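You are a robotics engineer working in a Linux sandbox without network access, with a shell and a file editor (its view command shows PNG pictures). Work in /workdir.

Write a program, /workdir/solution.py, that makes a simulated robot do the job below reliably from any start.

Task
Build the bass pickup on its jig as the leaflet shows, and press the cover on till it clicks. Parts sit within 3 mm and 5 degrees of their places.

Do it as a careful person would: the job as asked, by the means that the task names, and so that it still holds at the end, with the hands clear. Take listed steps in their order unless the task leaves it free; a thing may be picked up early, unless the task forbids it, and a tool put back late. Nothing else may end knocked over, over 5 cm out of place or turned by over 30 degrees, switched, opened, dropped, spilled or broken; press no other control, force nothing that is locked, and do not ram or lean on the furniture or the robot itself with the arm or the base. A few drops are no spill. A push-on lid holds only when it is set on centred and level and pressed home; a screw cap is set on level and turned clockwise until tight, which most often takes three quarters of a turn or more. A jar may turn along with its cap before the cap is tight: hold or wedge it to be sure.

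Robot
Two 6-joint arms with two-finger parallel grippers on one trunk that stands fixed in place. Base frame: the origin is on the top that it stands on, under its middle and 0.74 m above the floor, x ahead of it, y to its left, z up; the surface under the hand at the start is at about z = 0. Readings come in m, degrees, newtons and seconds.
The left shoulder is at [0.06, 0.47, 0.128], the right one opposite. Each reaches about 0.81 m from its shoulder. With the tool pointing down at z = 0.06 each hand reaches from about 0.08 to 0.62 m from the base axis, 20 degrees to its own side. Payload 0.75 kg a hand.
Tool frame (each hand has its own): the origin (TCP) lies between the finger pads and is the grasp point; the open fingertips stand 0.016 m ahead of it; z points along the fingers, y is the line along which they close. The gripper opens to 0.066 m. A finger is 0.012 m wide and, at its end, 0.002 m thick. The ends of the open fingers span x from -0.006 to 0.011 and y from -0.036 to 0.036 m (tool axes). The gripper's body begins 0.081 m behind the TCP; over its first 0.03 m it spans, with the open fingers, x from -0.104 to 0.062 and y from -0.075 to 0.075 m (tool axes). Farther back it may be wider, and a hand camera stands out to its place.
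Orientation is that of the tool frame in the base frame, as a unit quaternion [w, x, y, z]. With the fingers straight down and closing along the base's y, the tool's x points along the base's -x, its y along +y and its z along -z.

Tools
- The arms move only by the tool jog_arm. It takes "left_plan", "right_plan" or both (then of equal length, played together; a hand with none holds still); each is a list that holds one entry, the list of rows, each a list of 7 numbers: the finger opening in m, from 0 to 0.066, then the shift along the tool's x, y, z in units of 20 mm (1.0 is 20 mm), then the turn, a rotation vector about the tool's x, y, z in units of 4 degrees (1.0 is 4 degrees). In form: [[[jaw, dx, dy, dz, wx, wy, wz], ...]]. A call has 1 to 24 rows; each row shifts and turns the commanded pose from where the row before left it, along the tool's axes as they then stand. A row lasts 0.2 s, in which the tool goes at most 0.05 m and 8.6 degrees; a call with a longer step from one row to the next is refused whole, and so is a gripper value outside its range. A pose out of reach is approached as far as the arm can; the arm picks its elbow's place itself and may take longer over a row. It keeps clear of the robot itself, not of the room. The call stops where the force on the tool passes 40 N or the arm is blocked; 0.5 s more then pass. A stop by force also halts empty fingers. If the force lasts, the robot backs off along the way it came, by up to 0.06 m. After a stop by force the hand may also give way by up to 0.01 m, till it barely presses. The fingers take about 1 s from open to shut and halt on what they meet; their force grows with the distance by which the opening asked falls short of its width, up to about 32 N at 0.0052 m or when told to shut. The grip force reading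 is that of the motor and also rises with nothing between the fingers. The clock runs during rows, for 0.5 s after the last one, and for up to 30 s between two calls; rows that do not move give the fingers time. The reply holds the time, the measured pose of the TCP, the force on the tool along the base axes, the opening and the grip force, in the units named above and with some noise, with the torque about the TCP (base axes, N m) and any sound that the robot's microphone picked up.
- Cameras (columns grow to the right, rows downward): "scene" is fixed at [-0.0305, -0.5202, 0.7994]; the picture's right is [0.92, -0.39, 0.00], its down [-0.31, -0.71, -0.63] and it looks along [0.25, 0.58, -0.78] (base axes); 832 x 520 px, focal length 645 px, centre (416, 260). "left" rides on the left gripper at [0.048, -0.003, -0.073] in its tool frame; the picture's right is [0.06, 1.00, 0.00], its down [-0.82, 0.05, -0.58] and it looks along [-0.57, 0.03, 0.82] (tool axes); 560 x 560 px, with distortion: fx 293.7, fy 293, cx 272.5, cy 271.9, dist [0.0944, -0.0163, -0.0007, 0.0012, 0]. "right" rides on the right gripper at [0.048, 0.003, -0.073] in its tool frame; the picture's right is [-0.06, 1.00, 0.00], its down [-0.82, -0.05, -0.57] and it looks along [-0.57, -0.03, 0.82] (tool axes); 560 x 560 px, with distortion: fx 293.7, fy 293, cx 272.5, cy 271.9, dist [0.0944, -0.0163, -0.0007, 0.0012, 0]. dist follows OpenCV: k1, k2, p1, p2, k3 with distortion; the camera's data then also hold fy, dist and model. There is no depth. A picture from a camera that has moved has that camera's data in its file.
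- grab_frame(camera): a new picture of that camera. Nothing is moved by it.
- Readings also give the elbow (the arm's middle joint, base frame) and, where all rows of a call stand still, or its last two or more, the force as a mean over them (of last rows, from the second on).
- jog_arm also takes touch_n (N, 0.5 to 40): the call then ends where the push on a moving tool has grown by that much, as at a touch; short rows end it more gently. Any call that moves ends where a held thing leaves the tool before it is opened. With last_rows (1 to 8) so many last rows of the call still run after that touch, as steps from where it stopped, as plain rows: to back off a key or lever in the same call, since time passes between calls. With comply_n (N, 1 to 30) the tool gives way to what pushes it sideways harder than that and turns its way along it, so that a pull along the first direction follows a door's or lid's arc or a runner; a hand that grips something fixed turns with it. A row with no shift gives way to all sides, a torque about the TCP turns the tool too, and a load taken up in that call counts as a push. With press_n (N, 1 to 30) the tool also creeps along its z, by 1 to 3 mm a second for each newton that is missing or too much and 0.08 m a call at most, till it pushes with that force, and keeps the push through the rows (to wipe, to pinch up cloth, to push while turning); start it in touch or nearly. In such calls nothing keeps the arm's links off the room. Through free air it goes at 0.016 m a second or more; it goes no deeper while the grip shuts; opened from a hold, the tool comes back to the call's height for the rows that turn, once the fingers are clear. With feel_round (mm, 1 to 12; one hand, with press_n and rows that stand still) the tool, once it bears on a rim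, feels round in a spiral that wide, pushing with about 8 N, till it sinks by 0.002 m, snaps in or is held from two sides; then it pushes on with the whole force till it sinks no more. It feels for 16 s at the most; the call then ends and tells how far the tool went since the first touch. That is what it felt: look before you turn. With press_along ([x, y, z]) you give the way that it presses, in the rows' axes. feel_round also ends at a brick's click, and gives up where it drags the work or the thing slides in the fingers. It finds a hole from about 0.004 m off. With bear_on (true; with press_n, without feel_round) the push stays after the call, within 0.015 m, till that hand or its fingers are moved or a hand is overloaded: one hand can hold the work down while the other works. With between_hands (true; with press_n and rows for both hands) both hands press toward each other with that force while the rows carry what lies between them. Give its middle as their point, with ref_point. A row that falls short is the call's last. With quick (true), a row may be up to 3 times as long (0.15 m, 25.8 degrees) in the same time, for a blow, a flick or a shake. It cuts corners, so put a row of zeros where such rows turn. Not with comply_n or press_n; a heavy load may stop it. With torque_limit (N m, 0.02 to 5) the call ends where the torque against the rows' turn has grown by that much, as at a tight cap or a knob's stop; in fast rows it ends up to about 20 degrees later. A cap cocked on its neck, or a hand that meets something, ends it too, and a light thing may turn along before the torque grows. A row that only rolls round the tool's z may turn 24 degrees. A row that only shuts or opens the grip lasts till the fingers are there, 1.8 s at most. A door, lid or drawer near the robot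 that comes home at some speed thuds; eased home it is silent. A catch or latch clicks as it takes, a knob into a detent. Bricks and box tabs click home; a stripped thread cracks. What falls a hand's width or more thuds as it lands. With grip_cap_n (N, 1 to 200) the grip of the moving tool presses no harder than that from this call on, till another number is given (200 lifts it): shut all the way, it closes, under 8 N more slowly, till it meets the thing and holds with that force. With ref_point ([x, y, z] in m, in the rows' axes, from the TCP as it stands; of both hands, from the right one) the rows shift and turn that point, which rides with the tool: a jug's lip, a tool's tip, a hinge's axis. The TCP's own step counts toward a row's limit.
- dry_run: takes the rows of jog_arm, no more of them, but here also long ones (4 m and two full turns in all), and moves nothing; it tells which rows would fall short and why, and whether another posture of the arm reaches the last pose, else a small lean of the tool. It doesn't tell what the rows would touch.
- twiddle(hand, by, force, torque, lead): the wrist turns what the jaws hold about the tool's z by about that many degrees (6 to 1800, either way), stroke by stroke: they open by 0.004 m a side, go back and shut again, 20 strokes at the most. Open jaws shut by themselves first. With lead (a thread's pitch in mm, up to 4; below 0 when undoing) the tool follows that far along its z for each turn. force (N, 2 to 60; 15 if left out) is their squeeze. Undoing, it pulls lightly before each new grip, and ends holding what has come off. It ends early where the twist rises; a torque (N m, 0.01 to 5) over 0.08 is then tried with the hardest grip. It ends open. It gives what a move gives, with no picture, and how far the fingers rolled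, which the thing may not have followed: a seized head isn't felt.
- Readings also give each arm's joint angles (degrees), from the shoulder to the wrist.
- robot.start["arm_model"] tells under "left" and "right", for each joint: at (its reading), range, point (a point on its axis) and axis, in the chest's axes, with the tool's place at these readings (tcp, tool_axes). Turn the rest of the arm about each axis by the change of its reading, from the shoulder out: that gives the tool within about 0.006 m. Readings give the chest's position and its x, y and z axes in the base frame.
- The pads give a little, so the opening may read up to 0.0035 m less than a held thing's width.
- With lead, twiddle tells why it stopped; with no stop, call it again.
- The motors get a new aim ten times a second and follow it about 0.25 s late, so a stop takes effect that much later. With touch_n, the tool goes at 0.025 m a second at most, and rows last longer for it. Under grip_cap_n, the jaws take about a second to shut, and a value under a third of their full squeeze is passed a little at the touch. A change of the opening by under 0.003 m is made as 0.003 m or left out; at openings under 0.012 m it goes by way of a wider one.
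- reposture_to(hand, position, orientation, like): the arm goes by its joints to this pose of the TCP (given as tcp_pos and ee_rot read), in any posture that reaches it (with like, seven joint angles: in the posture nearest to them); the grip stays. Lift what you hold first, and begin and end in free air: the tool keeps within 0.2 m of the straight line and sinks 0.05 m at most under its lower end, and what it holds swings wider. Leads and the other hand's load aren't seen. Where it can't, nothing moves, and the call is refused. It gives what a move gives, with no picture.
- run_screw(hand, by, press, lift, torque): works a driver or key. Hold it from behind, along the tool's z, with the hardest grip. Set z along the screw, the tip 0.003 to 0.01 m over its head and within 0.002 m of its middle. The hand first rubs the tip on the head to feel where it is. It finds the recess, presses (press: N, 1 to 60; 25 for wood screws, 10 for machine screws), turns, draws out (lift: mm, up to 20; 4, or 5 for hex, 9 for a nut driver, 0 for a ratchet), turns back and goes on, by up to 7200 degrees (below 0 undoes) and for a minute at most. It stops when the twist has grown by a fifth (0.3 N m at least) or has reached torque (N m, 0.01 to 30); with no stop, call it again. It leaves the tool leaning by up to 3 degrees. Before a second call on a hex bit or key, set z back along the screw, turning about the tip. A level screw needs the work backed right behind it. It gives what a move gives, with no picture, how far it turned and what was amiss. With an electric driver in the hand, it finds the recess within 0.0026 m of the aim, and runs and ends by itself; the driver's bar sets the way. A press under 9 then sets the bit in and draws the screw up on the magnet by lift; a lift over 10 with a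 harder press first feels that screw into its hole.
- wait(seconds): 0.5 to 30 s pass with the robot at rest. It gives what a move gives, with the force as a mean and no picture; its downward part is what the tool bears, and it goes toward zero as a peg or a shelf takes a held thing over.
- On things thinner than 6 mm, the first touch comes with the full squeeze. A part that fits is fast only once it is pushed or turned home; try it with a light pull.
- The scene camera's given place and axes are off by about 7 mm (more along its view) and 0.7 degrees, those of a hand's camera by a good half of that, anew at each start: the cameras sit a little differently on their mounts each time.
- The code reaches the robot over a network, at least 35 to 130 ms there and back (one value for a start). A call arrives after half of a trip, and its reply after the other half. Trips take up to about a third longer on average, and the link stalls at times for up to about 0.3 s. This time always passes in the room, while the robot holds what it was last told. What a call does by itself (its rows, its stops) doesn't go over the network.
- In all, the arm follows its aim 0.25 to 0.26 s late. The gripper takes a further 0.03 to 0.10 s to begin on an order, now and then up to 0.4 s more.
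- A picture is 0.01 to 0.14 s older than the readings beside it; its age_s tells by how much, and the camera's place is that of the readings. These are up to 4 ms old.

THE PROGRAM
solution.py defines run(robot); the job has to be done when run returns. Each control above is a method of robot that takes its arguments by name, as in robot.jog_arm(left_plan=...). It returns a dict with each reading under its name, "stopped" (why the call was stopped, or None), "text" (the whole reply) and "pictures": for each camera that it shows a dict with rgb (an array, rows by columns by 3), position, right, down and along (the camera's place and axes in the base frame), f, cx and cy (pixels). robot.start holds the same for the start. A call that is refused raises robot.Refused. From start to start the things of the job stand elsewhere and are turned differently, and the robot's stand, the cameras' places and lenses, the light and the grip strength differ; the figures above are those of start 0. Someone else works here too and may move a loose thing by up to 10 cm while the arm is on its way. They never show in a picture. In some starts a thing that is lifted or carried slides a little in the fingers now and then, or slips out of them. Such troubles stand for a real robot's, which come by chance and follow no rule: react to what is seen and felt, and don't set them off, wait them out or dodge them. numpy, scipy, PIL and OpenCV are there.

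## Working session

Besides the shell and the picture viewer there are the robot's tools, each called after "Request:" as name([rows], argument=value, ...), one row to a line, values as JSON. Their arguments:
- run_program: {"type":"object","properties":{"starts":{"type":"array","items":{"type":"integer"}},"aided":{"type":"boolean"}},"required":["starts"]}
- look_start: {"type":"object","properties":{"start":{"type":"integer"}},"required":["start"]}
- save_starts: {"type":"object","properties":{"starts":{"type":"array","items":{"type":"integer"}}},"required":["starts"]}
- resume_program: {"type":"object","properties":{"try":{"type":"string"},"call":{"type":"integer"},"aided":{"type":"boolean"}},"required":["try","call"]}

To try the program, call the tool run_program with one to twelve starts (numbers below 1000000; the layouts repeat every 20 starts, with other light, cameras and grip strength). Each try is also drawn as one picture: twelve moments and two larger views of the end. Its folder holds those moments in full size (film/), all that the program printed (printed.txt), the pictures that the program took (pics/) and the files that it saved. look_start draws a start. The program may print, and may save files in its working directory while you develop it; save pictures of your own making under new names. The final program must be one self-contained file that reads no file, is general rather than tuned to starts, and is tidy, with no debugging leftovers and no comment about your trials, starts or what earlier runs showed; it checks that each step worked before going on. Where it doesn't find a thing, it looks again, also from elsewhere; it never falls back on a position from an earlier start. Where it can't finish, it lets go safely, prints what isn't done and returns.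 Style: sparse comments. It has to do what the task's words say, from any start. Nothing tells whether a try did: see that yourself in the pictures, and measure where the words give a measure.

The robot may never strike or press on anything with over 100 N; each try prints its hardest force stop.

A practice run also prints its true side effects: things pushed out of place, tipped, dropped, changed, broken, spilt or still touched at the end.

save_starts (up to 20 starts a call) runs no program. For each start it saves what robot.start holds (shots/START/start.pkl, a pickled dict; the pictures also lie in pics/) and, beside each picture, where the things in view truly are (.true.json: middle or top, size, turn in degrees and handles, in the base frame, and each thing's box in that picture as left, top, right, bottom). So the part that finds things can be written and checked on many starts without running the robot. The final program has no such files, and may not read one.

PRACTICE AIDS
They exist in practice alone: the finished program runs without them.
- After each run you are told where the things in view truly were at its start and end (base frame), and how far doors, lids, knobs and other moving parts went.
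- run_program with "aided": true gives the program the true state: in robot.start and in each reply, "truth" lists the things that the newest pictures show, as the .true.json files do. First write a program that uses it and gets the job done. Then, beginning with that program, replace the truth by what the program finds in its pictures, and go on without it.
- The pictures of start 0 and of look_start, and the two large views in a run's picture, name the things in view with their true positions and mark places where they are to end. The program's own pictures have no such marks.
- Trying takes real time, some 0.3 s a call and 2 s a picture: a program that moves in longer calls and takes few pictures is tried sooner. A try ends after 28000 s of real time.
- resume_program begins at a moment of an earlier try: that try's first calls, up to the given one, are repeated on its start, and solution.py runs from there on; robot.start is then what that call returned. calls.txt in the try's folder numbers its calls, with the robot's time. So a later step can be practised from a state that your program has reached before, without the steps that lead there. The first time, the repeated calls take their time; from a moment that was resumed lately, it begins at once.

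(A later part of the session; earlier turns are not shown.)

```bash
cd /workdir/dev; sed -n 330,646p s_job.py
```

```text
        bearers = [other for other in SEATS[:SEATS.index(seat)] if other.kind == "baseplate" or other.kind == "coil" and seat.kind == "pole"]
        if not bearers:
            return pose()
        place = min(bearers, key=lambda other: abs(other.T[0, 3] - seat.T[0, 3]))
        bearer = self.occupant(place)
        prior, others, found = spread([0.5, 0.5, 0.1], [0.1, 0.1, 0.15]), blockers(self.parts, bearer), None
        for x, y in ((0, 0), (1.4, 0), (-1.4, 0), (0, 1.4), (0, -1.4)):
            other = fit(view, bearer.shape, bearer.T, prior, 4, others, nudge(bearer.T, np.r_[x, y, 0, 0, 0, 0]))
            found = other if found is None or other.score > found.score + 0.1 else found
            if found.score > 0.8:
                break
        note_item(view, bearer.shape, found.T)  #DBG
        d = gap(likeliest(bearer, found.T if found.score > 0.5 and found.count > 50 else bearer.T, place.T), place.T)
        if found.score > 0.7 and found.count > 120:
            bearer.T = nudge(place.T, np.clip(d * FLAT, -1, 1))
        log("  bearer", found.score, found.count, d * DEG)  #DBG
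        return nudge(place.T, d * FLAT) @ inv(place.T)

    def lower(self, arm, goal, stop, enough, entry):
        """Lowers the held part toward its goal, and hops on where it catches. Tells whether it got low enough."""
        tool, steer, hop, hops = goal @ inv(self.hold), np.zeros(2), [], 0
        d, stop = gap(arm.pose @ self.hold, goal), min(stop, enough - 1.0)
        while hops < 6:
            before, level = d[2], stop - 0.6 if d[2] < stop + 5 else d[2] - 4.2
            arm.move(*hop, nudge(tool, np.r_[steer, level, 0, 0, 0]), mm=3.5 if hop else 2.5, rest=0, free=False)
            d, hop = gap(arm.pose @ self.hold, goal), []
            log("  lower", d * DEG, steer, arm.reply[arm.side + "_force"])  #DBG
            if d[2] < stop + 0.9 or d[2] < enough and before - d[2] < 0.8:
                if d[2] - level > 2.2:
                    arm.move(raised(arm.pose, -0.8), mm=4, rest=0, free=False)
                break
            if d[2] >= enough and (before - d[2] < 0.8 or d[2] - level > 2.0):
                # Once in its hole the part shows the way
                steer, hops = steer + (0.5 * (d[:2] - steer) if d[2] < entry - 3 else -0.35 * d[:2]), hops + 1
                hop = [nudge(tool, np.r_[steer, d[2] + 2.2, 0, 0, 0])]
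        return d[2] < enough

    def way_down(self, arm, goals, preferred=None):
        """The goal that the held part can best be set on, and the height at which the fingers stop."""
        goals = [(cost + 2 * (T is not preferred), T, top + 0.7) for cost, T, top in goals]
        return landing(arm, self.room(), self.held, self.hold, goals)[1:]

    def put(self, arm, goals, seat=None):
        """Sets the held part down on a seat or a free place and lets go."""
        part, shift, goal = self.held, pose(), None
        entry, highest = ENTRY[part.kind] if seat else (4.0, 0.5)
        ends = [(0, y * (part.half[1] - 4), 0) for y in (-1, 1)] if part.upright and seat else [(0, 0, 0)]
        for attempt, (x, y, yaw) in enumerate(RETRIES):
            goal, stop = self.way_down(arm, [(cost, T, top + 0.3) for cost, T, top in goals], goal)
            if goal is None:
                raise Trouble("the %s can't be set down as it is held" % part.kind)
            entry = max(entry, stop)
            self.go(arm, raised(shift @ goal @ inv(self.hold), entry + (4.5 if attempt else 16)))
            view = self.watch(arm)
            if not attempt:
                continue
            shift = self.seat_shift(view, seat) if seat else shift
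            aim = nudge(shift @ goal, np.r_[x, y, 0, 0, 0, np.radians(yaw)])
            arm.settle(raised(aim @ inv(self.hold), entry + 2), 0.8 if seat else 2.0, 2.0, 4, apply(self.hold, ends))
            enough = min(max(stop + 1.5, highest), entry - 0.9) if seat else stop + 5
            down = self.lower(arm, aim, stop if seat else stop - 3, enough, entry)
            self.watch(arm)
            d = apply(arm.pose @ self.hold, ends) - apply(aim, ends)
            log("  before release", down, gap(arm.pose @ self.hold, aim) * DEG, d[:, 2])  #DBG
            if down and not seat or d[:, 2].max() < min(enough + 0.8 * down, entry - 0.5) and np.hypot(*d.mean(0)[:2]) < 4:
                break
            arm.move(raised(arm.pose, max(entry + 3 - d[:, 2].min(), 2)), mm=4, rest=0, free=False)
        else:
            raise Trouble("the %s would not go in" % part.kind)
        arm.grip(2 * part.stance()[1][0] + 7)
        self.held, part.pressed = None, False
        part.lay(shift @ goal if seat else raised(part.T, -d[0, 2]))
        if part.kind == "pole" and part.upright and not seat:
            part.T = pose(part.T[:3, 3] * [1, 1, 0] + UP * ground(part.T[:3, 3]))

    def set_aside(self, arm):
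        """Puts the held part down where it came from or on a free place."""
        part = self.held
        self.watch(arm)
        goals = self.spot_goals(part, part.lie, [arm]) + [(0.0, self.home, 0.5)] * int(self.home[2, 3] < JIG_TOP - 1)
        goals += [(cost, T, 10.0) for cost, T, _ in self.spot_goals(part, part.T[:3, :3], [arm], 8.0, False)]
        self.put(arm, goals)

    def withdraw(self, arm):
        """Draws the empty hand straight up."""
        tool = arm.pose
        rise = min(HOVER - 4, self.room().top + HOVER - apply(tool, TIP)[2])
        if rise > 3:
            arm.move(raised(tool, rise / 3), raised(tool, rise), mm=12, free=False)
        arm.grip(66)

    def both_sides(self, point):
        return self.survey(self.busy, [(*point[:2], twist) for twist in (-50, 50)], 85)

    def check(self, part, seat):
        """Inspects a part at its seat, from two sides where one look leaves doubt."""
        if part.kind == "magnet" or not self.inspect([self.look(self.busy)], part, seat, doubtful=True):
            if not self.inspect(self.both_sides(seat.centre), part, seat):
                raise Lost(part)

    def inspect(self, views, part, seat, doubtful=False):
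        """Measures how far down a part has gone at its seat, and tells whether it is there."""
        place, others = likeliest(part, seat.T, part.T), blockers(self.parts, part)
        seated = nudge(place, gap(part.T, place) * FLAT)
        prior = spread(*{"pole": ([0.3, 0.3, 1], 1), "magnet": ([0.6, 1.2, 0.15], [2, 1, 1])}.get(part.kind, ([0.5, 0.5, 1], [3, 3, 1])))
        fits = [fit(views, part.shape, raised(seated, z), prior, 6, others) for z in np.arange(0, ENTRY[part.kind][0], 2.5)]
        found = max(fits, key=lambda found: found.score + 0.08 * (found is fits[0]) - (found.T[2, 3] < place[2, 3] - 1.8))
        log("  inspect", part.kind, found.score, found.count, gap(found.T, place) * DEG, np.array([f.score for f in fits]))  #DBG
        for view in views:  #DBG
            note_item(view, part.shape, found.T)  #DBG
        seen = Part(part.kind, found.T)
        if found.score < 0.55 or not colour_fits(views, seen) or doubtful and not sits(seen, seat):
            return False
        part.T, part.score = found.T, found.score
        if sits(part, seat) and part.kind != "cover":
            prior = spread([0.5, 0.5 + (part.kind == "magnet"), 0.1], [0.1, 0.1, 1])
            part.T = nudge(place, gap(fit(views, part.shape, seated, prior, 4, others).T, place) * FLAT)
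        return True

    def toucher(self, part, poses, room=None):
        """Of these poses for shut fingers, the easiest and the arm for it."""
        options = [(angle(T[:3, 2], -UP) / 5 + arm.parked + twisted(arm, T) + awkward(arm, T), arm, T)
                   for T in poses if room is None or room.clearance(T, 0) > 1 for arm in self.arms]
        cost, arm, T = min(options, key=lambda option: option[0], default=(np.inf, None, None))
        if cost == np.inf:
            raise Lost(part)
        if arm.parked or np.linalg.norm(gap(T, arm.pose) * [1, 1, 0, 100, 100, 100]) > 30:
            self.go(arm, raised(T, HOVER), 66)
            self.look(arm)
        self.go(arm, raised(T, 14), 0)
        arm.settle(raised(T, 4), 1.0, 1.5)
        return arm, T

    def press(self, part, force, along=0.0):
        """Presses straight down on a part with shut fingers, and returns the arm that did it."""
        point = apply(part.T, (0, along, 2 * part.half[2]))
        arm, T = self.toucher(part, [hand_at(point, *lean) for lean in itertools.product((90, 270), (0, -8, 8, -16, 16), (0, -5, 5, -10, 10, -16, 16))])
        arm.heard = ""
        arm.move(raised(T, -2), mm=2, rest=0, free=False)
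        arm.send([arm.command] * 14, press_n=force, press_along=(-T[2, :3]).tolist())
        log("  press", gap(arm.pose, T) * DEG, arm.reply[arm.side + "_force"])  #DBG
        arm.command, arm.synced, part.pressed = arm.command_for(arm.q, arm.q), False, True
        self.go(arm, raised(T, HOVER - 4), 66)
        return arm

    def drag(self, part):
        """Draws a part away from what leaves no room for a finger beside it. Tells whether there was such a thing."""
        room, (F, half) = self.room(part), part.stance()
        left, right = (room.beside(apply(F, [(x, y * half[1], 1) for y in (-0.6, 0, 0.6)]), 0) for x in (-half[0], half[0]))
        if min(left, right) > 8 or abs(right - left) < 4:
            return False
        way = F[:3, 0] * [1, 1, 0] * np.clip((right - left) / 2, -9, 9)
        # A corner of the fingertips hooks into a hole of a coil; other parts go by friction
        point = apply(F, (0, HOLES[1] * (part.kind == "coil"), 2 * half[2]))
        heading = np.degrees(np.arctan2(F[1, 1], F[0, 1]))
        poses = [hand_at(point, *lean) for lean in itertools.product((heading, heading + 180), (-22, 22), (0, -8, 8, -16, 16))]
        arm, T = self.toucher(part, [nudge(T, np.r_[T[:2, 0] * np.sign(T[2, 0]) * 2.3, 0, 0, 0, 0]) for T in poses], room)
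        arm.move(raised(T, -1.5), mm=2, rest=0, free=False)
        log("  hooked", gap(arm.pose, T) * DEG, way)  #DBG
        arm.move(nudge(T, np.r_[way * 1.25 - 1.5 * UP, 0, 0, 0]), mm=2, free=False)
        part.T = nudge(part.T, np.r_[way, 0, 0, 0])
        self.withdraw(arm)
        if not self.confirm([self.look(arm)], part, 16.0):
            raise Lost(part)
        return True

    def topple(self, arm, part):
        """Tips a coil that stands on its edge over with one finger, which rises as it pushes."""
        way, F = -unit(part.T[:3, 2] * [1, 1, 0]), part.stance()[0]
        tool = raised(arm.pose, BOARD_TOP + 15 - apply(arm.pose, TIP)[2])
        arm.grip(31)
        arm.move(*(nudge(tool, np.r_[way * aside + UP * up, 0, 0, 0]) for aside, up in ((8, 0), (26, 8))), mm=2.5, free=False)
        part.T = pose(F[:3, 3] + way * 17, F[:3, :3])

    # ---- the steps

    def advance(self, seat):
        """Makes one move toward filling a seat."""
        wanted = [part for part in self.loose() if part.kind == seat.kind]
        if not wanted:
            self.search()
            if self.undone()[:1] == [seat] and all(part.kind != seat.kind for part in self.loose()):
                raise Trouble("no %s is to be found" % seat.kind)
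            return
        for part in wanted:
            if misfit(part, seat)[0] < 2.5 and part.upright and not part.pressed:
                self.press(part, 4)
                return self.check(part, seat)
        choice = self.choose(seat)
        if not choice and any(self.drag(part) for part in wanted):
            return
        near = [part for part in self.loose() if any(0 < np.linalg.norm(part.centre - other.centre) < 60 for other in wanted)]
        choice = choice or self.cheapest(near, lambda part: self.spot_goals(part, part.lie, self.arms), 10)
        if not choice:
            raise Lost(wanted[0])
        part, plan, goals = choice
        arm, final = plan.arm, sits(Part(part.kind, plan.goal), seat)
        log("PLAN", SEATS.index(seat), part.kind, part.centre, arm.side, plan.cost, "to", plan.goal[:3, 3], "hold", np.degrees(rotvec(plan.hold[:3, :3] @ DOWN)))  #DBG
        self.shunned.append((arm.side, part.T @ inv(plan.hold)))
        if not self.take(part, plan, goals):
            self.shunned.pop()
            return
        self.put(arm, goals, seat if final else None)
        part.staged = True
        if part.kind == "coil" and not part.upright:
            self.topple(arm, part)
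        self.withdraw(arm)
        if final:
            self.check(part, seat)
        elif not self.confirm([self.look(arm)], part, 16.0):
            raise Lost(part)
        if sits(part, seat) or not final:
            self.shunned.pop()

    def review(self):
        """Checks from two sides that the coils and poles are home."""
        views = self.both_sides((0, 0))
        for seat in SEATS[2:-1]:
            if not self.inspect(views, self.occupant(seat), seat, doubtful=True):
                self.check(self.occupant(seat), seat)

    def close(self, cover):
        """Presses the cover, and tells whether it clicked."""
        arm = self.press(cover, 30, (0, 0, 19, -19)[self.presses % 4])
        self.presses += 1
        self.clicked = "snap" in arm.heard or "click" in arm.heard
        self.check(cover, SEATS[-1])
        if not self.clicked:
            raise Trouble("the cover did not click")

    def recover(self, trouble):
        """Frees the hand after a step that went wrong, and looks for what has gone astray."""
        arm, missing = self.busy, getattr(trouble, "part", None)
        if self.holding(arm):
            self.set_aside(arm)
        elif self.held:
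            missing, self.held.T, self.held = self.held, arm.pose @ self.hold, None
        elif arm.jaw == 0:
            arm.grip(min(arm.width + 12, 66))
        self.withdraw(arm)
        if missing in self.parts:
            self.parts.remove(missing)
            self.search(missing.centre)

    def begin(self):
        """Finds the board with each hand in turn and takes stock of the parts."""
        left, right = self.arms
        for arm in self.arms:
            arm.sync()
        left.move(self.parking(left))
        left.parked = True
        views = self.find_jig(right)
        self.park(right)
        views += self.find_jig(left)
        self.leaflet = find_leaflet(views)
        self.take_stock(views, LEVELS[:2])
        self.begun = True

    def undone(self):
        return [seat for seat in SEATS if not self.occupant(seat)]

    def work(self):
        """Goes through the leaflet's steps, trying again where one fails."""
        for arm in self.arms:
            arm.find_fingers(View(self.robot.start["pictures"][arm.side]))
        trouble, reviewed = None, False
        for _ in range(70):
            undone = self.undone()
            if self.clicked or self.troubles > 12:
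                break
            try:
                if not self.begun:
                    self.begin()
                elif trouble:
                    self.recover(trouble)
                elif not undone:
                    self.close(self.occupant(SEATS[-1]))
                elif undone[0].kind == "cover" and not reviewed:
                    self.review()
                    reviewed = self.undone() == undone
                else:
                    self.advance(undone[0])
                trouble = None
            except Trouble as error:
                trouble, self.troubles = error, self.troubles + 1
                log("TROUBLE", error)  #DBG

    def leave(self):
        """Puts down whatever is still held and takes both hands away."""
        arm = self.busy
        if self.holding(arm):
            try:
                self.set_aside(arm)
            except Trouble:
                arm.grip(min(arm.width + 12, 66))
            self.withdraw(arm)
        self.held = None
        if not arm.parked and self.trunk is not None:
            self.park(arm)


def run(robot):
    robot = Timed(robot)  #DBG
    job = Job(robot)
    for stage in (job.work, job.leave):
        try:
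            stage()
        except Exception as error:
            print("Stopped:", error)
            import traceback; log(traceback.format_exc())  #DBG
    missing = [seat.kind for seat in job.undone()]
    if missing or not job.clicked:
        faults = ["%d of %d %s not in place" % (missing.count(kind), count, kind) for kind, count in COUNTS.items() if kind in missing]
        print("Not done:", ", ".join(faults + ["cover not clicked on"] * (not job.clicked)))
    else:
        print("The pickup is built and its cover has clicked on.")
    robot.report(); dump()  #DBG
```

```bash
cd /workdir/dev; cat s_plan.py s_shapes.py
```

```text
from s_arm import *
# ---- parts and the room round them

DOWN = np.diag([-1.0, 1.0, -1.0])


class Part:
    """A part of the pickup at pose T in the board frame."""

    SHAPES = {"baseplate": [PLATE], "magnet": [MAGNET], "coil": [COIL, WHOLE_COIL], "pole": [POLE, LYING_POLE], "cover": [COVER]}
    SIZES = {"baseplate": (22.5, 43.4, 3.45), "magnet": (5.5, 34.1, 2.4), "coil": (10.9, 42.0, 6.15),
             "pole": (4.75, 4.75, 10.0), "cover": (25.5, 46.5, 9.6)}

    def __init__(self, kind, T):
        self.kind, self.T, self.score, self.staged, self.pressed = kind, T, 0.0, False, False
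        self.half = np.array(self.SIZES[kind])

    @property
    def centre(self):
        return apply(self.T, UP * self.half[2])

    @property
    def upright(self):
        return abs(self.T[2, 2]) > 0.7

    @property
    def shape(self):
        return self.SHAPES[self.kind][0 if self.upright else -1]

    @property
    def box(self):
        return self.T, self.half * [-1, -1.3 if self.kind == "baseplate" else -1, 0], self.half * [1, 1.3 if self.kind == "baseplate" else 1, 2]

    @property
    def lie(self):
        """Its attitude when it rests level on the face that is now lowest."""
        return self.stance()[0][:3, :3].T @ self.T[:3, :3]

    @property
    def flipped(self):
        return self.T @ pose(UP * 2 * self.half[2], rot("y", 180))

    def stance(self):
        """A frame under the part's middle with z up and y along its length, and its half sizes there."""
        up = int(np.abs(self.T[2, :3]).argmax())
        across, along = sorted({0, 1, 2} - {up}, key=lambda k: self.half[k])
        y, z = self.T[:3, along], self.T[:3, up] * np.sign(self.T[2, up])
        return pose(self.centre - z * self.half[up], np.c_[cross(y, z), y, z]), self.half[[across, along, up]]

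    def lay(self, T):
        """Takes a new pose; parts with two like faces are counted the right way up."""
        self.T = T
        if self.kind == "pole" and not self.upright:
            y = unit(T[:3, 2] * [-1, -1, 0])
            self.T = pose(self.centre, np.c_[cross(y, UP), y, UP]) @ pose((0, 10, 0), rot("x", 90))
        elif T[2, 2] < -0.7 and self.kind in ("pole", "coil", "magnet"):
            self.T = self.flipped

    def blocks(self):
        """Upright blocks (pose of the top's middle, half sizes, rounding) that hold the part."""
        F, half = self.stance()
        if self.kind == "baseplate":
            boxes = PLATE.boxes + [(np.array([x, y, 0]) - 1.2, np.array([x + 1.2, y + 1.2, PIN_TOP])) for x in ROWS for y in (-38, 38)]
            return [(F @ pose(np.r_[(a + b)[:2] / 2, b[2]]), (b - a)[:2] / 2, 0.0) for a, b in boxes]
        rounding = {"pole": 4.75, "coil": 7.0, "cover": 4.0}.get(self.kind, 0.0) * self.upright
        return [(F @ pose(UP * 2 * half[2]), half[:2] - rounding, rounding)]


def block(x, y, hx, hy, top, rounding=0.0):
    return pose((x, y, top)), np.array([hx, hy]) - rounding, rounding


SURFACES = [block(0, 0, 2000, 2000, 0), block(25.35, 0, 115, 280, BOARD_TOP), block(0, 0, 45, 75, JIG_TOP),
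            block(-24.8, -189.25, 38.1, 71.3, 20.55, 5)]
FITTINGS = [block(0, y, 1.9, 1.9, JIG_TOP + 7.5, 1.9) for y in (-51.1, 51.1)]
FITTINGS += [block(x, y + d, hx, 3.5, z) for (x, y, z), hx, span in zip(RESTS.values(), (20, 10), (26, 20)) for d in (-span, span)]
ROBOT = [(0, 0, 52, 100), (-35, 0, 50, 400)] + [(x, y, r, top) for y in (-470, 470) for x, r, top in ((70, 100, 18), (55, 60, 190))]


def ground(xy):
    """Height of the mat, board, jig or rack under these points."""
    x, y = xy[..., 0], xy[..., 1]
    return np.max([T[2, 3] * (abs(x - T[0, 3]) < half[0] + r) * (abs(y - T[1, 3]) < half[1] + r) for T, half, r in SURFACES], 0)


def finger_points():
    rows = []
    for h in (0, 2.5, 5, 8, 12, 16, 21, 27, 34, 43, 56):
        for x in np.linspace(-1.2 - 0.363 * h, 8.8 + 0.2 * h, 3 + int(h / 14)):
            rows += [(x, y, 16 - h) for y in np.linspace(0.1 * h, 2 + 0.44 * h, 2 + int(h / 22))]
    return np.array(rows)


def body_points():
    corners = np.array([(62, 0), (62, 45), (35, 75), (-45, 75), (-104, 40), (-104, 0)], float)
    rim = np.vstack([np.linspace(a, b, 4)[:-1] for a, b in zip(corners, corners[1:])] + [corners[-1:]])
    rim = np.vstack([rim, rim * [1, -1]])
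    layers = ((1.0, -81), (0.6, -81), (1.0, -125), (0.55, -200))
    return np.vstack([np.c_[rim * scale, np.full(len(rim), z)] for scale, z in layers] + [[(62, y, -62) for y in (-22, 0, 22)]])


FINGER_POINTS, BODY_POINTS = finger_points(), body_points()


class Room:
    """What a hand has to keep clear of."""

    def __init__(self, parts, leaflet, trunk):
        blocks = SURFACES + FITTINGS + [b for part in parts for b in part.blocks()]
        self.top = max(T[2, 3] + np.abs(T[2, :2]) @ (half + r) for T, half, r in blocks)
        blocks += [block(trunk[0] + x, trunk[1] + y, r, r, top, r) for x, y, r, top in ROBOT]
        self.back = np.array([inv(b[0]) for b in blocks])
        self.half, self.rounding = np.array([b[1] for b in blocks]), np.array([b[2] for b in blocks])
        self.leaflet = inv(leaflet)

    def beside(self, P, headroom):
        """Least distance sideways from the points to anything that they don't pass over."""
        local = P @ self.back[:, :3, :3].transpose(0, 2, 1) + self.back[:, None, :3, 3]
        b, p = np.nonzero(local[..., 2] < headroom)
        out = np.abs(local[b, p, :2]) - self.half[b]
        near = np.linalg.norm(np.maximum(out, 0), axis=1) + np.minimum(out.max(1, initial=-99), 0) - self.rounding[b]
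        face = apply(self.leaflet, P)
        before = -face[(np.abs(face[:, 1]) < 225) & (face[:, 2] < 310), 0]
        return min(near.min(initial=99), before.min(initial=99))

    def clearance(self, T, opening):
        """Room round the hand at pose T; its body needs more than its fingers."""
        F = FINGER_POINTS + [0, opening / 2, 0]
        F, body = np.vstack([F, F * [1, -1, 1]]), apply(T, BODY_POINTS)
        fingers = self.beside(apply(T, F), 0.4 + 0.06 * (16 - F[:, 2]))
        return min(fingers, self.beside(body, 6.0) - 3)


def strain(arm, T):
    """How near a pose is to the arm's limits: 0 is easy, over 15 leaves no margin, infinity is out of reach."""
    q = arm.joints_for(T)
    if q is None:
        return np.inf
    read = arm.chain.forward(q)
    stretch = np.linalg.norm(apply(read, arm.chain.wrist) - arm.chain.shoulder)
    spare = np.r_[np.degrees(np.minimum(q - arm.chain.range[:, 0], arm.chain.range[:, 1] - q)) / 3 - 1.6,
                  np.degrees(WAIST_LIMIT - q[0]) * 2 - 2, (594 - stretch) / 6, (stretch - 170) / 20, arm.off_foot(read) / 5 - 1,
                  np.degrees(q[4]) / 8 - 1.5, 8 - np.degrees(abs(q[3])) / 12]
    return np.inf if spare.min() < -1.3 else float((np.maximum(1 - spare / 3, 0) ** 2).sum() + 15 * (spare.min() < 0))


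def hand_at(tip, heading, pitch=0.0, roll=0.0):
    """Tool pose with the fingertips at a point and the camera looking toward the heading."""
    R = rot("z", heading) @ DOWN @ rot("y", pitch) @ rot("x", roll)
    return pose(np.asarray(tip, float) - R @ TIP, R)


def outward(arm, point):
    """The heading from the arm's shoulder to a point."""
    d = np.asarray(point)[:2] - (arm.chain.shoulder + arm.cal.x[:3])[:2]
    return np.degrees(np.arctan2(d[1], d[0]))


def viewpoint(arm, room, point, distance, twist=0.0):
    """A pose whose picture shows the point clear of the fingers, and its cost."""
    best = (np.inf, None)
    choices = sorted((abs(turned) / 40 + np.hypot(pitch, roll) / 10, turned, pitch, roll) for turned in (0, -40, 40, -80, 80)
                     for pitch in (0, -12, 12, -24, 24) for roll in (0, -8, 8, -16, 16, -26, 26, -36, 36))
    for cost, turned, pitch, roll in choices:
        if cost >= best[0]:
            break
        T = hand_at(point, outward(arm, point) + twist + turned, pitch, roll) @ pose((0, 0, -distance))
        cost += strain(arm, T)
        if cost < best[0] and room.clearance(T, 66) > 12:
            best = (cost, T)
    return best


# ---- choosing a grasp

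# How far below a part's top the fingertips go, the best first
DEPTHS = {"baseplate": (5.2, 3.8, 2.8), "magnet": (3.6, 2.8), "coil": (6.0, 3.2), "cover": (9.0, 6.0)}
# How high over its seat a part first meets what guides it, and how high it may be let go
ENTRY = {"baseplate": (7.5, 4.2), "magnet": (4.8, 1.6), "coil": (6.4, 4.3), "pole": (17.1, 10.0), "cover": (17.5, 9.0)}
HOVER = 42.0


def grasps(part):
    """Ways to hold a part, the plainest first: cost, tool pose, and what tells the grasp apart in the hand."""
    F, (hx, _, hz) = part.stance()
    standing = part.kind == "pole" and part.upright
    if standing:
        choices = range(0, 360, 15), (0, -9, 9, -18, 18, -27, 27, -36, 36, -45), (0,), (0,), (9.0, 6.0)
    elif part.kind == "pole":
        choices = (90, 270), (0, -9, 9, -18, 18, -26, 26, -33, -38, -44, 36), (0, -7, 7, -14, 14), (0, -4, 4, -7, 7), (8.0, 6.7)
    else:
        choices = (90, 270), (0, -7, 7, -14, 14, -21, 21, -28, 28), (0, -4, 4, -8, 8, -12, 12, -17, 17), (0, -11, 11), DEPTHS[part.kind]
    table = np.array(list(itertools.product(*choices)), float)
    heading, pitch, roll, shift, depth = table.T
    R = F[:3, :3] @ Rotation.from_euler("ZYX", np.c_[heading, 180 + pitch, roll], degrees=True).as_matrix()
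    height = 2 * hz - depth - hx * np.sin(np.radians(abs(roll))) + 2.5 * np.sin(np.radians(abs(pitch)))
    at = apply(F, np.c_[0 * shift, shift, height]) - R @ TIP
    cost = 0.3 * (depth.max() - depth) + abs(roll) / 4 + abs(shift) / 12 + abs(pitch) / 25 + np.maximum(pitch, 0) / 20
    cost += (np.degrees(np.arccos(np.minimum(-R[:, 2, 2], 1))) / 25) ** 2
    return ((cost[k], pose(at[k], R[k]), tuple(table[k, int(standing):])) for k in np.argsort(cost, kind="stable"))


def likenesses(part, T):
    """The poses in which a part looks as it does at T."""
    middle = pose(UP * part.half[2])
    turns = [rot("z", a) for a in range(0, 360, 15 if part.kind == "pole" and abs(T[2, 2]) > 0.7 else 180)]
    if part.kind == "pole":
        turns = [R @ rot("x", a) for R in turns for a in (0, 180)]
    return [T @ middle @ pose(R=R) @ inv(middle) for R in turns]


def twisted(arm, T):
    return (angle(unit(-T[:3, 0] * [1, 1, 0]), rot("z", outward(arm, T[:3, 3]))[:, 0]) / 110) ** 2


def awkward(arm, T):
    """Cost of working at a tool pose and of hovering over it."""
    cost = strain(arm, T)
    return cost if cost == np.inf else max(cost, strain(arm, raised(T, HOVER)))


def erecting(arms, room, middle):
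    """Cost of gripping a lying pole with the hand leaning so far along it that it can be stood up."""
    heading = np.degrees(np.arctan2(middle[1, 2], middle[0, 2]))
    tools = [hand_at(middle[:3, 3] - UP, heading + back, pitch) for back in (0, 180) for pitch in (-38, 33)]
    return min([awkward(arm, T) + twisted(arm, T) for T in tools if room.clearance(T, 22) > 4 for arm in arms], default=np.inf)


def landing(arm, room, part, hold, goals, limit=np.inf):
    """The best goal for a held part: cost, its pose, and the height at which the fingers stop."""
    best, opening = (limit, None, None), 2 * part.stance()[1][0] + 7
    tools = [(cost, goal, highest, goal @ inv(hold)) for cost, goal, highest in goals]
    tools = [(cost + twisted(arm, T), goal, highest, T) for cost, goal, highest, T in tools if T[2, 2] < -0.5]
    for cost, goal, highest, T in sorted(tools, key=lambda option: option[0]):
        if cost > best[0] - 0.3:
            break
        if room.clearance(raised(T, highest), opening) < 1.2 or (cost := cost + awkward(arm, T)) > best[0] - 0.3:
            continue
        for stop in np.linspace(0, highest, 9):
            spare = room.clearance(raised(T, stop), opening)
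            if spare >= 1.2:
                best = min(best, (cost + max(0, 3 - spare) / 3 + 0.3 * stop / highest, goal, stop), key=lambda option: option[0])
                break
    return best


def seating(arm, room, part, goals):
    """What it costs an arm to set a part on one of the goals, if it can grip it as it likes."""
    best, tried = 20.0, set()
    for base, T, key in grasps(part):
        if base < best - 0.3 and key not in tried:
            tried.add(key)
            best = min(best, base + landing(arm, room, part, inv(T) @ part.T, goals, best - base)[0])
    return best


class Plan:
    def __init__(self, cost, arm=None, hold=None, opening=None, goal=None):
        self.cost, self.arm, self.hold, self.opening, self.goal = cost, arm, hold, opening, goal


def plan_move(arms, room, part, goals, shunned=(), limit=14.0):
    """The best way to take a part to one of the goals, each a cost, a pose and a height to let go from."""
    best, landings, width = Plan(limit), {}, 2 * part.stance()[1][0]
    for base, T, key in grasps(part):
        if base >= best.cost - 0.3:
            break
        gaps = None
        for arm in arms:
            failures = sum(side == arm.side and np.linalg.norm(gap(T, S) * [1, 1, 1, 60, 60, 60]) < 14 for side, S in shunned)
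            cost = base + 0.3 * arm.parked + failures ** 2
            cost += twisted(arm, T) + landings.get((arm.side, key), (0,))[0]
            if cost >= best.cost or cost + (here := awkward(arm, T)) >= best.cost:
                continue
            if gaps is None:
                gaps = [(min(room.clearance(T, width + 2 * g), g - 1), g) for g in (6.0, 3.5)]
            spare, g = max(gaps)
            if spare < 0.8:
                break
            hold = inv(T) @ part.T
            if (arm.side, key) not in landings:
                landings[arm.side, key] = landing(arm, room, part, hold, goals, best.cost - base)
                cost += landings[arm.side, key][0]
            cost += here + max(0, 4 - spare) / 1.5
            if cost < best.cost and landings[arm.side, key][1] is not None:
                best = Plan(cost, arm, hold, min(width + 2 * g, 66), landings[arm.side, key][1])
    return best if best.arm else None
from s_fit import *
# ---- the things of the job, in mm: each has its length along y and its foot at z = 0

BOARD_TOP, JIG_TOP, REST_TOP = 13.0, 31.0, 21.0
FLOOR, LEDGE, PIN_TOP = 1.9, 6.65, 12.9
ROWS, HOLES = (11.53, -11.53), (-28.5, -9.5, 9.5, 28.5)
RACK_HOLES = np.array([(x, -189.25 + 36.03 * k) for x in (-46.86, -2.74) for k in (-1.5, -0.5, 0.5, 1.5)])
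LEAFLET_PLACE = pose((183, 0, 4.5), rot("y", 29))
RESTS = {"baseplate": (-44.9, 205.4, REST_TOP), "magnet": (30.6, 205.4, REST_TOP)}


def stripe_shape():
    s = Shape(3.0)
    s.rect((-37.4, 0, 31.75), 4.58, 70.25, side=0, tint=RED)
    return s


def board_shape():
    s = stripe_shape()
    s.rect((0, 0, JIG_TOP - 0.25), 44.48, 74.58)
    s.solid((-44.5, -74.5, BOARD_TOP), (44.5, 74.5, JIG_TOP - 0.25))
    s.step = 5.0
    s.rect((25.35, 0, BOARD_TOP - 0.4), 115, 280, tint=WARM)
    s.rect((25.35, 0, BOARD_TOP), 110.35, 275.5, side=0, tint=COOL)
    s.solid((-89.6, -280, 0), (140.3, 280, BOARD_TOP - 0.4))
    s.step = 4.0
    s.rect((-24.8, -189.25, 20.55), 38.12, 71.3, 5.5)
    s.solid((-62, -259, BOARD_TOP), (12, -120, 20.55))
    for x, y in RACK_HOLES:
        s.ring((x, y, 20.55), 5.12, 10, tint=DARK)
    return s


def pins_shape():
    s = Shape()
    for y in (-51.1, 51.1):
        s.ring((0, y, JIG_TOP + 7.0), 1.83, 10)
        s.rods.append((np.array([0, y, JIG_TOP + 0.5]), 1.83, 5.5, 5))
    return s


def plate_shape():
    s = Shape(1.5)
    s.solid((-22.5, -43.3, 0), (22.5, 43.3, FLOOR))
    s.solid((-6, -55, 0), (6, 55, FLOOR))
    for i in (-1, 1):
        s.rect((0, i * 39.35, LEDGE), 22.48, 4.0)
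        s.solid((-22.5, i * 39.35 - 4, 0), (22.5, i * 39.35 + 4, LEDGE))
        s.solid((i * 21.55 - 0.9, -36, 0), (i * 21.55 + 0.9, 36, LEDGE))
        for x, z, face in ((22.48, 6.9, UP), (20.6, 6.9, UP), (22.48, 0, (i, 0, 0))):
            s.line((i * x, -35.3, z), (i * x, 35.3, z), face, face, count=24)
        s.ring((0, i * 51.15, FLOOR), 2.28, 12)
        s.line((-1.6, i * 56.1, FLOOR), (1.6, i * 56.1, FLOOR), UP, UP, count=4)
        for j in (-1, 1):
            s.line((j * 6, i * 43.4, FLOOR), (j * 6, i * 51.7, FLOOR), UP, UP, count=6)
            s.arc((j * 1.6, i * 51.7, FLOOR), 4.4, np.degrees(np.arctan2(i, j)) - 45, 90, 1, 0, ANY, count=4)
            s.rods.append((np.array([j * ROWS[0], i * 38.07, LEDGE + 0.5]), 1.2, 4.8, 4))
            s.ring((j * ROWS[0], i * 38.07, PIN_TOP - 0.6), 1.2, 8)
    return s


def magnet_shape():
    """The magnet's outline alone, as its top hardly stands out from its sides."""
    s = Shape(1.5)
    s.rect((0, 0, 4.75), 5.47, 34.05)
    for row in s.rows:
        row[:, 6:9] = row[:, 9:12] = 0.16 * UP - row[:, 9:12]
    s.rect((0, 0, 0), 5.47, 34.05, cap=-1, tint=DARK)
    s.solid((-5.4, -34, 0), (5.4, 34, 4.75))
    return s


def coil_shape(faces):
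    s = Shape(1.5)
    s.solid((-10, -36, 0), (10, 36, 12.3))
    s.solid((-6, -41, 0), (6, 41, 12.3))
    for cap in faces:
        z = 6.15 + 6.15 * cap
        s.rect((0, 0, z), 10.92, 42.05, 7.6, cap)
        for y in HOLES:
            s.ring((0, y, z), 4.98, 20, cap, tint=-cap * np.array(LIGHT))
        for y in (-38.03, 38.03):
            s.ring((0, y, z), 1.52, 10, cap, tint=-cap * np.array(LIGHT))
    return s


def pole_shape(aloft):
    """A pole's sides mirror what it stands on, so they show well only aloft."""
    s = Shape(convex=True)
    s.solid((-4.2, -4.2, 0), (4.2, 4.2, 20))
    for cap in (-1, 1):
        s.ring((0, 0, 10 + 10 * cap), 3.9, 20, cap)
        s.ring((0, 0, 10 + 9.15 * cap), 4.75, 24, cap, 1 if aloft else 0)
    if aloft:
        s.rods.append((np.array([0, 0, 1.0]), 4.75, 18.0, 14))
    return s


class LyingPole(Shape):
    """A pole with its y up. What shows of it is the band that mirrors the room above."""

    def seen_from(self, eye):
        band, middle = Shape(1.2), 90 - np.degrees(np.arctan2(eye[0], eye[1])) / 2
        for side, ends in ((-1, (18.5, 1.5)), (1, (1.5, 18.5))):
            out = rot("z", middle - 43 * side)[:, 0]
            band.line(*(4.75 * out + UP * z for z in ends[::-1]), out, out, LIGHT)
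            band.arc(UP * (10 + 9.6 * side), 4.4, middle - 40, 80, side, 1, ANY, count=8)
        return band.data


def cover_shape():
    s = Shape(2.0)
    s.rect((0, 0, 19.2), 25.5, 46.5, 4.5)
    s.rect((0, 0, 0), 25.5, 46.5, 4.5, cap=-1, tint=DARK)
    s.solid((-24.5, -45.5, 0), (24.5, 45.5, 19.2))
    for x in ROWS:
        for y in HOLES:
            s.ring((x, y, 19.2), 5.6, 16)
    return s


def leaflet_shape():
    """The leaflet's front face, with z up its slope."""
    s = Shape(6.0)
    corners = [(0, 210, 200), (0, 210, 0), (0, -210, 0), (0, -210, 200)]
    for a, b in zip(corners, corners[1:]):
        s.line(a, b, (-1, 0, 0), (-1, 0, 0), LIGHT)
    s.solid((1, -212, 0), (3, 212, 285))
    return s


STRIPE, BOARD, JIG_PINS, PLATE, MAGNET = stripe_shape(), board_shape(), pins_shape(), plate_shape(), magnet_shape()
COIL, WHOLE_COIL, POLE, WHOLE_POLE = coil_shape([1]), coil_shape([1, -1]), pole_shape(False), pole_shape(True)
COVER, LEAFLET, LYING_POLE = cover_shape(), leaflet_shape(), LyingPole()
LYING_POLE.boxes = POLE.boxes

# ---- the fingers, in the tool frame

TIP = np.array([3.8, 0.0, 16.0])
FINGER = np.array([(8.72, 0, 16), (-1.13, 0, 16), (-28.7, 7.7, -60), (-28.7, 60, -60), (19.9, 26.5, -40), (8.72, 2, 16)])
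KNUCKLE = np.array([(25, 8, -41), (25, 70, -41), (-28.7, 90, -60), (-28.7, 9, -60)])


def finger(points, side, opening):
    return (points + [0, opening / 2 - 0.07, 0]) * [1, side, 1]


def fingers_shape(opening):
    s = Shape()
    for side in (-1, 1):
        P = finger(FINGER, side, opening)
        for i, j, begin, end, count in ((0, 1, 0.15, 0.85, 10), (1, 2, 0.03, 0.85, 25), (4, 5, 0.27, 0.96, 20)):
            a, b = (P[i] + (P[j] - P[i]) * t for t in (begin, end)[::side])
            s.line(a, b, -UP, -UP, DARK, count=count)
    return s
```

```bash
cd /workdir/dev; cat s_geo.py s_fit.py s_cal.py; cat build.py
```

```text
import copy
import itertools

import cv2
import numpy as np
from scipy.spatial.transform import Rotation

UP = np.array([0.0, 0.0, 1.0])


def cross(a, b):
    a, b = np.asarray(a).T, np.asarray(b).T
    return np.array([a[1] * b[2] - a[2] * b[1], a[2] * b[0] - a[0] * b[2], a[0] * b[1] - a[1] * b[0]]).T


def turn(vec):
    return cv2.Rodrigues(np.asarray(vec, float))[0]


def rot(axis, degrees):
    return turn(np.eye(3)["xyz".index(axis)] * np.radians(degrees))


def rotvec(R):
    return Rotation.from_matrix(R).as_rotvec()


def pose(p=(0, 0, 0), R=None):
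    T = np.eye(4)
    T[:3, 3] = p
    if R is not None:
        T[:3, :3] = R
    return T


def inv(T):
    return pose(-T[:3, :3].T @ T[:3, 3], T[:3, :3].T)


def apply(T, P):
    return np.asarray(P, float) @ T[:3, :3].T + T[:3, 3]


def nudge(T, d):
    """Shifts a pose and turns it about its own origin, along the outer axes."""
    return pose(T[:3, 3] + d[:3], turn(d[3:]) @ T[:3, :3])


def raised(T, height):
    return pose(T[:3, 3] + UP * height, T[:3, :3])


def gap(A, B):
    """The nudge that takes pose B to pose A."""
    return np.r_[A[:3, 3] - B[:3, 3], rotvec(A[:3, :3] @ B[:3, :3].T)]


def unit(v):
    v = np.asarray(v, float)
    return v / np.maximum(np.linalg.norm(v, axis=-1, keepdims=True), 1e-12)


def spread(mm, degrees):
    """Information matrix of a pose known to so many mm and degrees."""
    s = np.r_[np.broadcast_to(mm, 3), np.radians(np.broadcast_to(degrees, 3))]
    return np.diag(1.0 / s ** 2)


def turned(info, R):
    """An information matrix given along the axes R, along the outer ones."""
    B = np.kron(np.eye(2), R)
    return B @ info @ B.T


def angle(a, b):
    return np.degrees(np.arccos(np.clip(np.dot(a, b), -1, 1)))
from s_geo import *
# ---- shapes

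ANY, LIGHT, DARK = (0, 0, 0), (0.58, 0.58, 0.58), (-0.58, -0.58, -0.58)
RED, WARM, COOL = (0.6, -0.9, -0.5), (1.0, 0.0, -1.0), (-1.0, 0.0, 1.0)


class Shape:
    """Edge samples of a thing: point, inward normal of its outline, the two faces, inner colour."""

    def __init__(self, step=2.0, convex=False):
        self.step, self.convex, self.rows, self.boxes, self.rods = step, convex, [], [], []

    def add(self, P, T, A, B, tint, weight=1.0):
        n = len(P)
        cols = [np.broadcast_to(np.asarray(v, float), (n, 3)) for v in (P, T, A, B, tint)]
        self.rows.append(np.hstack(cols + [np.full((n, 1), weight)]))
        self.data = np.vstack(self.rows)

    def line(self, a, b, A, B, tint=ANY, weight=1.0, count=None):
        a, b = np.array(a, float), np.array(b, float)
        n = count or max(1, round(np.linalg.norm(b - a) / self.step))
        self.add(a + np.outer((np.arange(n) + 0.5) / n, b - a), unit(b - a), A, B, tint, weight)

    def arc(self, c, r, start, sweep, cap, side, tint, weight=1.0, count=None):
        n = count or max(2, round(r * np.radians(abs(sweep)) / self.step))
        a = np.radians(start + sweep * (np.arange(n) + 0.5) / n)
        out = np.c_[np.cos(a), np.sin(a), 0 * a]
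        self.add(np.array(c) + r * out, cross(UP, out), cap * UP, side * out, tint, weight)

    def rect(self, c, hx, hy, r=0.0, cap=1, side=1, tint=ANY, weight=1.0):
        c = np.array(c, float)
        for k in range(4):
            R = rot("z", 90 * k)
            u, v = (hx, hy) if k % 2 == 0 else (hy, hx)
            self.line(c + R @ [u, r - v, 0], c + R @ [u, v - r, 0], cap * UP, side * R[:, 0], tint, weight)
            if r:
                self.arc(c + R @ [u - r, v - r, 0], r, 90 * k, 90, cap, side, tint, weight)

    def ring(self, c, r, count, cap=1, side=0, tint=ANY, weight=1.0):
        self.arc(c, r, 0, 360, cap, side, tint, weight, count)

    def solid(self, low, high):
        self.boxes.append((np.array(low, float), np.array(high, float)))

    def seen_from(self, eye):
        """Samples that face the eye, given in the thing's own frame."""
        rows = [self.data]
        for c, r, height, count in self.rods:
            flat = (eye - c) * [1, 1, 0]
            far = np.linalg.norm(flat)
            if far > 1.5 * r:
                for sign in (-1, 1):
                    n = turn(UP * sign * np.arccos(r / far)) @ unit(flat)
                    P = c + r * n + np.outer((np.arange(count) + 0.5) / count, UP * height)
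                    rows.append(np.c_[P, np.tile(np.r_[UP, unit(flat), unit(flat), ANY, 1.0], (count, 1))])
        D = np.vstack(rows)
        ray = unit(eye - D[:, :3])
        facing = np.maximum((ray * D[:, 6:9]).sum(1), (ray * D[:, 9:12]).sum(1)) > 0.08
        return D[facing if self.convex else facing & ~self.hides(D[:, :3], eye)]

    def hides(self, P, eye, margin=-0.3):
        hidden = np.zeros(len(P), bool)
        d = eye - P
        d = np.where(np.abs(d) < 1e-9, 1e-9, d)
        for low, high in self.boxes:
            a, b = (low - margin - P) / d, (high + margin - P) / d
            hidden |= np.maximum(np.minimum(a, b).max(1), 0) < np.minimum(np.maximum(a, b).min(1), 1)
        return hidden


# ---- pictures

class View:
    """A picture with its distortion taken out. T is the camera's pose in the board frame."""

    def __init__(self, pic):
        rgb = np.asarray(pic["rgb"], np.uint8)
        self.f, self.c = float(pic["f"]), np.array([pic["cx"], pic["cy"]], float)
        self.free = np.full(rgb.shape[:2], 255, np.uint8)
        if pic.get("dist") is not None:
            K = np.array([[self.f, 0, self.c[0]], [0, pic.get("fy", self.f), self.c[1]], [0, 0, 1]])
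            flat = np.array([[self.f, 0, self.c[0]], [0, self.f, self.c[1]], [0, 0, 1]])
            maps = cv2.initUndistortRectifyMap(K, np.array(pic["dist"], float), None, flat, rgb.shape[1::-1], cv2.CV_32FC1)
            rgb = cv2.remap(rgb, *maps, cv2.INTER_CUBIC, borderMode=cv2.BORDER_REPLICATE)
            self.free = cv2.remap(self.free, *maps, cv2.INTER_NEAREST)
        self.free = cv2.erode(self.free, np.ones((5, 5), np.uint8), borderValue=0)
        self.rgb = rgb
        self.img = cv2.GaussianBlur(rgb.astype(np.float32), (0, 0), 0.6)
        u, _, v = np.linalg.svd(np.array([pic["right"], pic["down"], pic["along"]], float).T)
        self.read = pose(np.array(pic["position"]) * 1000.0, u @ v)
        self.T = self.read.copy()

    def pixels(self, C):
        return C[..., :2] / np.maximum(C[..., 2:], 1e-3) * self.f + self.c

    def project(self, P):
        return self.pixels(apply(inv(self.T), P))

    def rays(self, uv):
        uv = np.asarray(uv, float)
        return np.concatenate([(uv - self.c) / self.f, np.ones(uv.shape[:-1] + (1,))], -1) @ self.T[:3, :3].T

    def on_plane(self, uv, z):
        d = self.rays(uv)
        return self.T[:3, 3] + d * ((z - self.T[2, 3]) / np.minimum(d[..., 2:], -1e-3))

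    def sample(self, image, uv):
        uv = np.asarray(uv, np.float32)
        return cv2.remap(image, uv[..., 0], uv[..., 1], cv2.INTER_LINEAR)

    def clear(self, uv):
        u, v = np.moveaxis(np.clip(np.nan_to_num(uv) + 0.5, 0, np.array(self.free.shape[::-1]) - 1).astype(int), -1, 0)
        return self.free[v, u] > 0


class Edges:
    """The picture's edges found across the outline of a shape at pose T."""

    def __init__(self, view, shape, T, reach, blockers=()):
        eye = view.T[:3, 3]
        D = shape.seen_from(apply(inv(T), eye))
        P = apply(T, D[:, :3])
        keep = apply(inv(view.T), P)[:, 2] > 15
        for other, at in blockers:
            keep &= ~other.hides(apply(inv(at), P), apply(inv(at), eye), 0.7)
        uv = view.project(P)
        keep &= view.clear(uv)
        D, P, uv = D[keep], P[keep], uv[keep]
        self.count, self.local, self.uv = len(D), D[:, :3], uv
        if not self.count:
            return
        along = unit(view.project(P + 0.1 * D[:, 3:6] @ T[:3, :3].T) - uv)
        self.n = n = np.c_[along[:, 1], -along[:, 0]]
        C = apply(inv(view.T), P)
        g = view.f / C[:, 2:] * np.c_[n, -(n * C[:, :2]).sum(1) / C[:, 2]] @ view.T[:3, :3].T
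        self.J = np.c_[g, cross(P - T[:3, 3], g)]
        stride = max(1.0, reach / 16)
        s = np.arange(-np.ceil(reach / stride) - 2, np.ceil(reach / stride) + 2.1) * stride
        grid = uv[:, None] + s[None, :, None] * n[:, None]
        img = view.img if stride < 1.5 else cv2.GaussianBlur(view.img, (0, 0), stride / 2)
        colour = sum(view.sample(img, grid + k * along[:, None]) for k in (-1.5, 0, 1.5)) / 3
        step = (colour[:, 2:] - colour[:, :-2]) / 2
        tint = D[:, 12:15]
        power = np.where(tint.any(1)[:, None], (step * tint[:, None]).sum(2), np.linalg.norm(step, axis=2))
        a, b, c = power[:, :-2], power[:, 1:-1], power[:, 2:]
        peak = (b > a) & (b >= c) & view.clear(grid[:, 2:-2])
        level = 2.0 + 0.02 * colour[:, 2:-2].mean(2)
        strength = np.where(peak, np.maximum(b, 0) ** 2 / (b ** 2 + level ** 2), 0)
        strength *= np.clip(b / np.maximum(power.max(1, keepdims=True), 1e-3) * 2.0, 0.3, 1)
        where = s[2:-2] + stride * 0.5 * (a - c) / np.minimum(a - 2 * b + c, -1e-6)
        best = np.argsort(-strength, 1)[:, :4]
        self.strength = np.take_along_axis(strength, best, 1)
        self.offset = np.clip(np.take_along_axis(where, best, 1), -99, 99)
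        self.weight = D[:, 15]

    def match(self, d, sigma):
        """Weight and mean offset of the edges that agree with the nudge d."""
        r = self.offset - (self.J @ d)[:, None]
        w = self.strength * np.exp(-0.5 * (r / sigma) ** 2)
        total = w.sum(1)
        return total / (total + 0.15) * self.weight, (w * self.offset).sum(1) / (total + 1e-12)

    def agreement(self, sigma=1.0):
        return (self.strength * np.exp(-0.5 * (self.offset / sigma) ** 2)).max(1)


class Fit:
    def __init__(self, T, info, score, count):
        self.T, self.info, self.score, self.count = T, info, score, count


def fit(views, shape, T, prior, reach=8.0, blockers=(), start=None):
    """Pose of a shape from its edges in one or more views, held near T by the prior."""
    views = views if isinstance(views, list) else [views]
    now = T if start is None else start
    while True:
        found = [e for e in (Edges(v, shape, now, reach, blockers) for v in views) if e.count]
        if not found:
            return Fit(T, np.zeros((6, 6)), 0.0, 0)
        d, pull = np.zeros(6), gap(T, now)
        for sigma in np.geomspace(max(reach * 0.6, 1.0), max(reach * 0.22, 0.6), 7):
            info, b = np.zeros((6, 6)), np.zeros(6)
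            for e in found:
                w, offset = e.match(d, sigma)
                Jw = e.J * (w / (2.0 * sigma ** 2))[:, None]
                info += Jw.T @ e.J
                b += Jw.T @ offset
            d = np.linalg.solve(info + prior, b + prior @ pull)
        now = nudge(now, d)
        if reach <= 2.5:
            break
        reach = max(reach * 0.55, 2.5)
    found = [e for e in (Edges(v, shape, now, 3.0, blockers) for v in views) if e.count]
    weight = sum(e.weight.sum() for e in found)
    score = sum(e.agreement() @ e.weight for e in found) / max(weight, 1e-6)
    return Fit(now, info, score, sum(e.count for e in found))
from s_kin import *


class Calibration:
    """Where a hand truly is on the board for given joint readings, learnt from its pictures.

    The unknowns are the base's shift, and each joint's zero and give under load.
    """

    def __init__(self, chain, shift):
        self.chain, self.seen = chain, []
        self.first = np.r_[shift, np.zeros(12)]
        sigma = np.r_[30, 30, 2, np.radians([3, 2, 2, 4, 3.5, 3, 0.01, 2, 3, 5, 5, 0.01])]
        self.prior = np.diag(1 / sigma ** 2)
        self.x, self.cov = self.first.copy(), np.diag(sigma ** 2)

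    def model(self, q):
        """The tool's pose and how it moves with each unknown."""
        x, load = self.x, self.chain.load(q)
        T, axes, points = self.chain.joints(q + x[3:9] + x[9:] * load)
        J = twists(axes, points, T[:3, 3])
        return pose(T[:3, 3] + x[:3], T[:3, :3]), np.hstack([np.eye(6)[:, :3], J, J * load])

    def readings(self, T, near):
        """The joint readings that put the tool at T."""
        true = self.chain.solve(pose(T[:3, 3] - self.x[:3], T[:3, :3]), near)
        if true is None:
            return None
        return true - self.x[3:9] - self.x[9:] * self.chain.load(true - self.x[3:9])

    def learn(self, q, T, info):
        self.seen = self.seen[:20] + self.seen[20:][-25:] + [(q, T, np.linalg.inv(info + spread(300, 60)))]
        for _ in range(2 if len(self.seen) < 6 else 1):
            H, b = self.prior.copy(), self.prior @ (self.first - self.x)
            for q, T, cov in self.seen:
                guess, J = self.model(q)
                W, r = np.linalg.inv(cov + self.play(J)), gap(T, guess)
                W = W / max(1.0, r @ W @ r / 12)
                H += J.T @ W @ J
                b += J.T @ W @ r
            self.x += np.linalg.solve(H, b)
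        self.cov = np.linalg.inv(H)

    def play(self, J):
        return J[:, 3:9] @ J[:, 3:9].T * np.radians(0.06) ** 2 + np.linalg.inv(spread(0.2, 0.08))

    def predict(self, q):
        T, J = self.model(q)
        return T, J @ self.cov @ J.T + self.play(J)
import sys,re
final='--final' in sys.argv
files=[a for a in sys.argv[1:] if not a.startswith('--')]
head=[];body=[]
for f in ['s_geo.py']+([] if final else ['dbg.py'])+['s_fit.py','s_shapes.py','s_kin.py','s_cal.py','s_arm.py']+files:
    part=[]
    for l in open('/workdir/dev/'+f).read().split('\n'):
        if re.match(r'from (s_\w+|dbg) import',l): continue
        if final and l.rstrip().endswith('#DBG'): continue
        part.append(l)
    body.append('\n'.join(part).strip('\n'))
open('/workdir/solution.py','w').write('\n\n\n'.join(body)+'\n')
```

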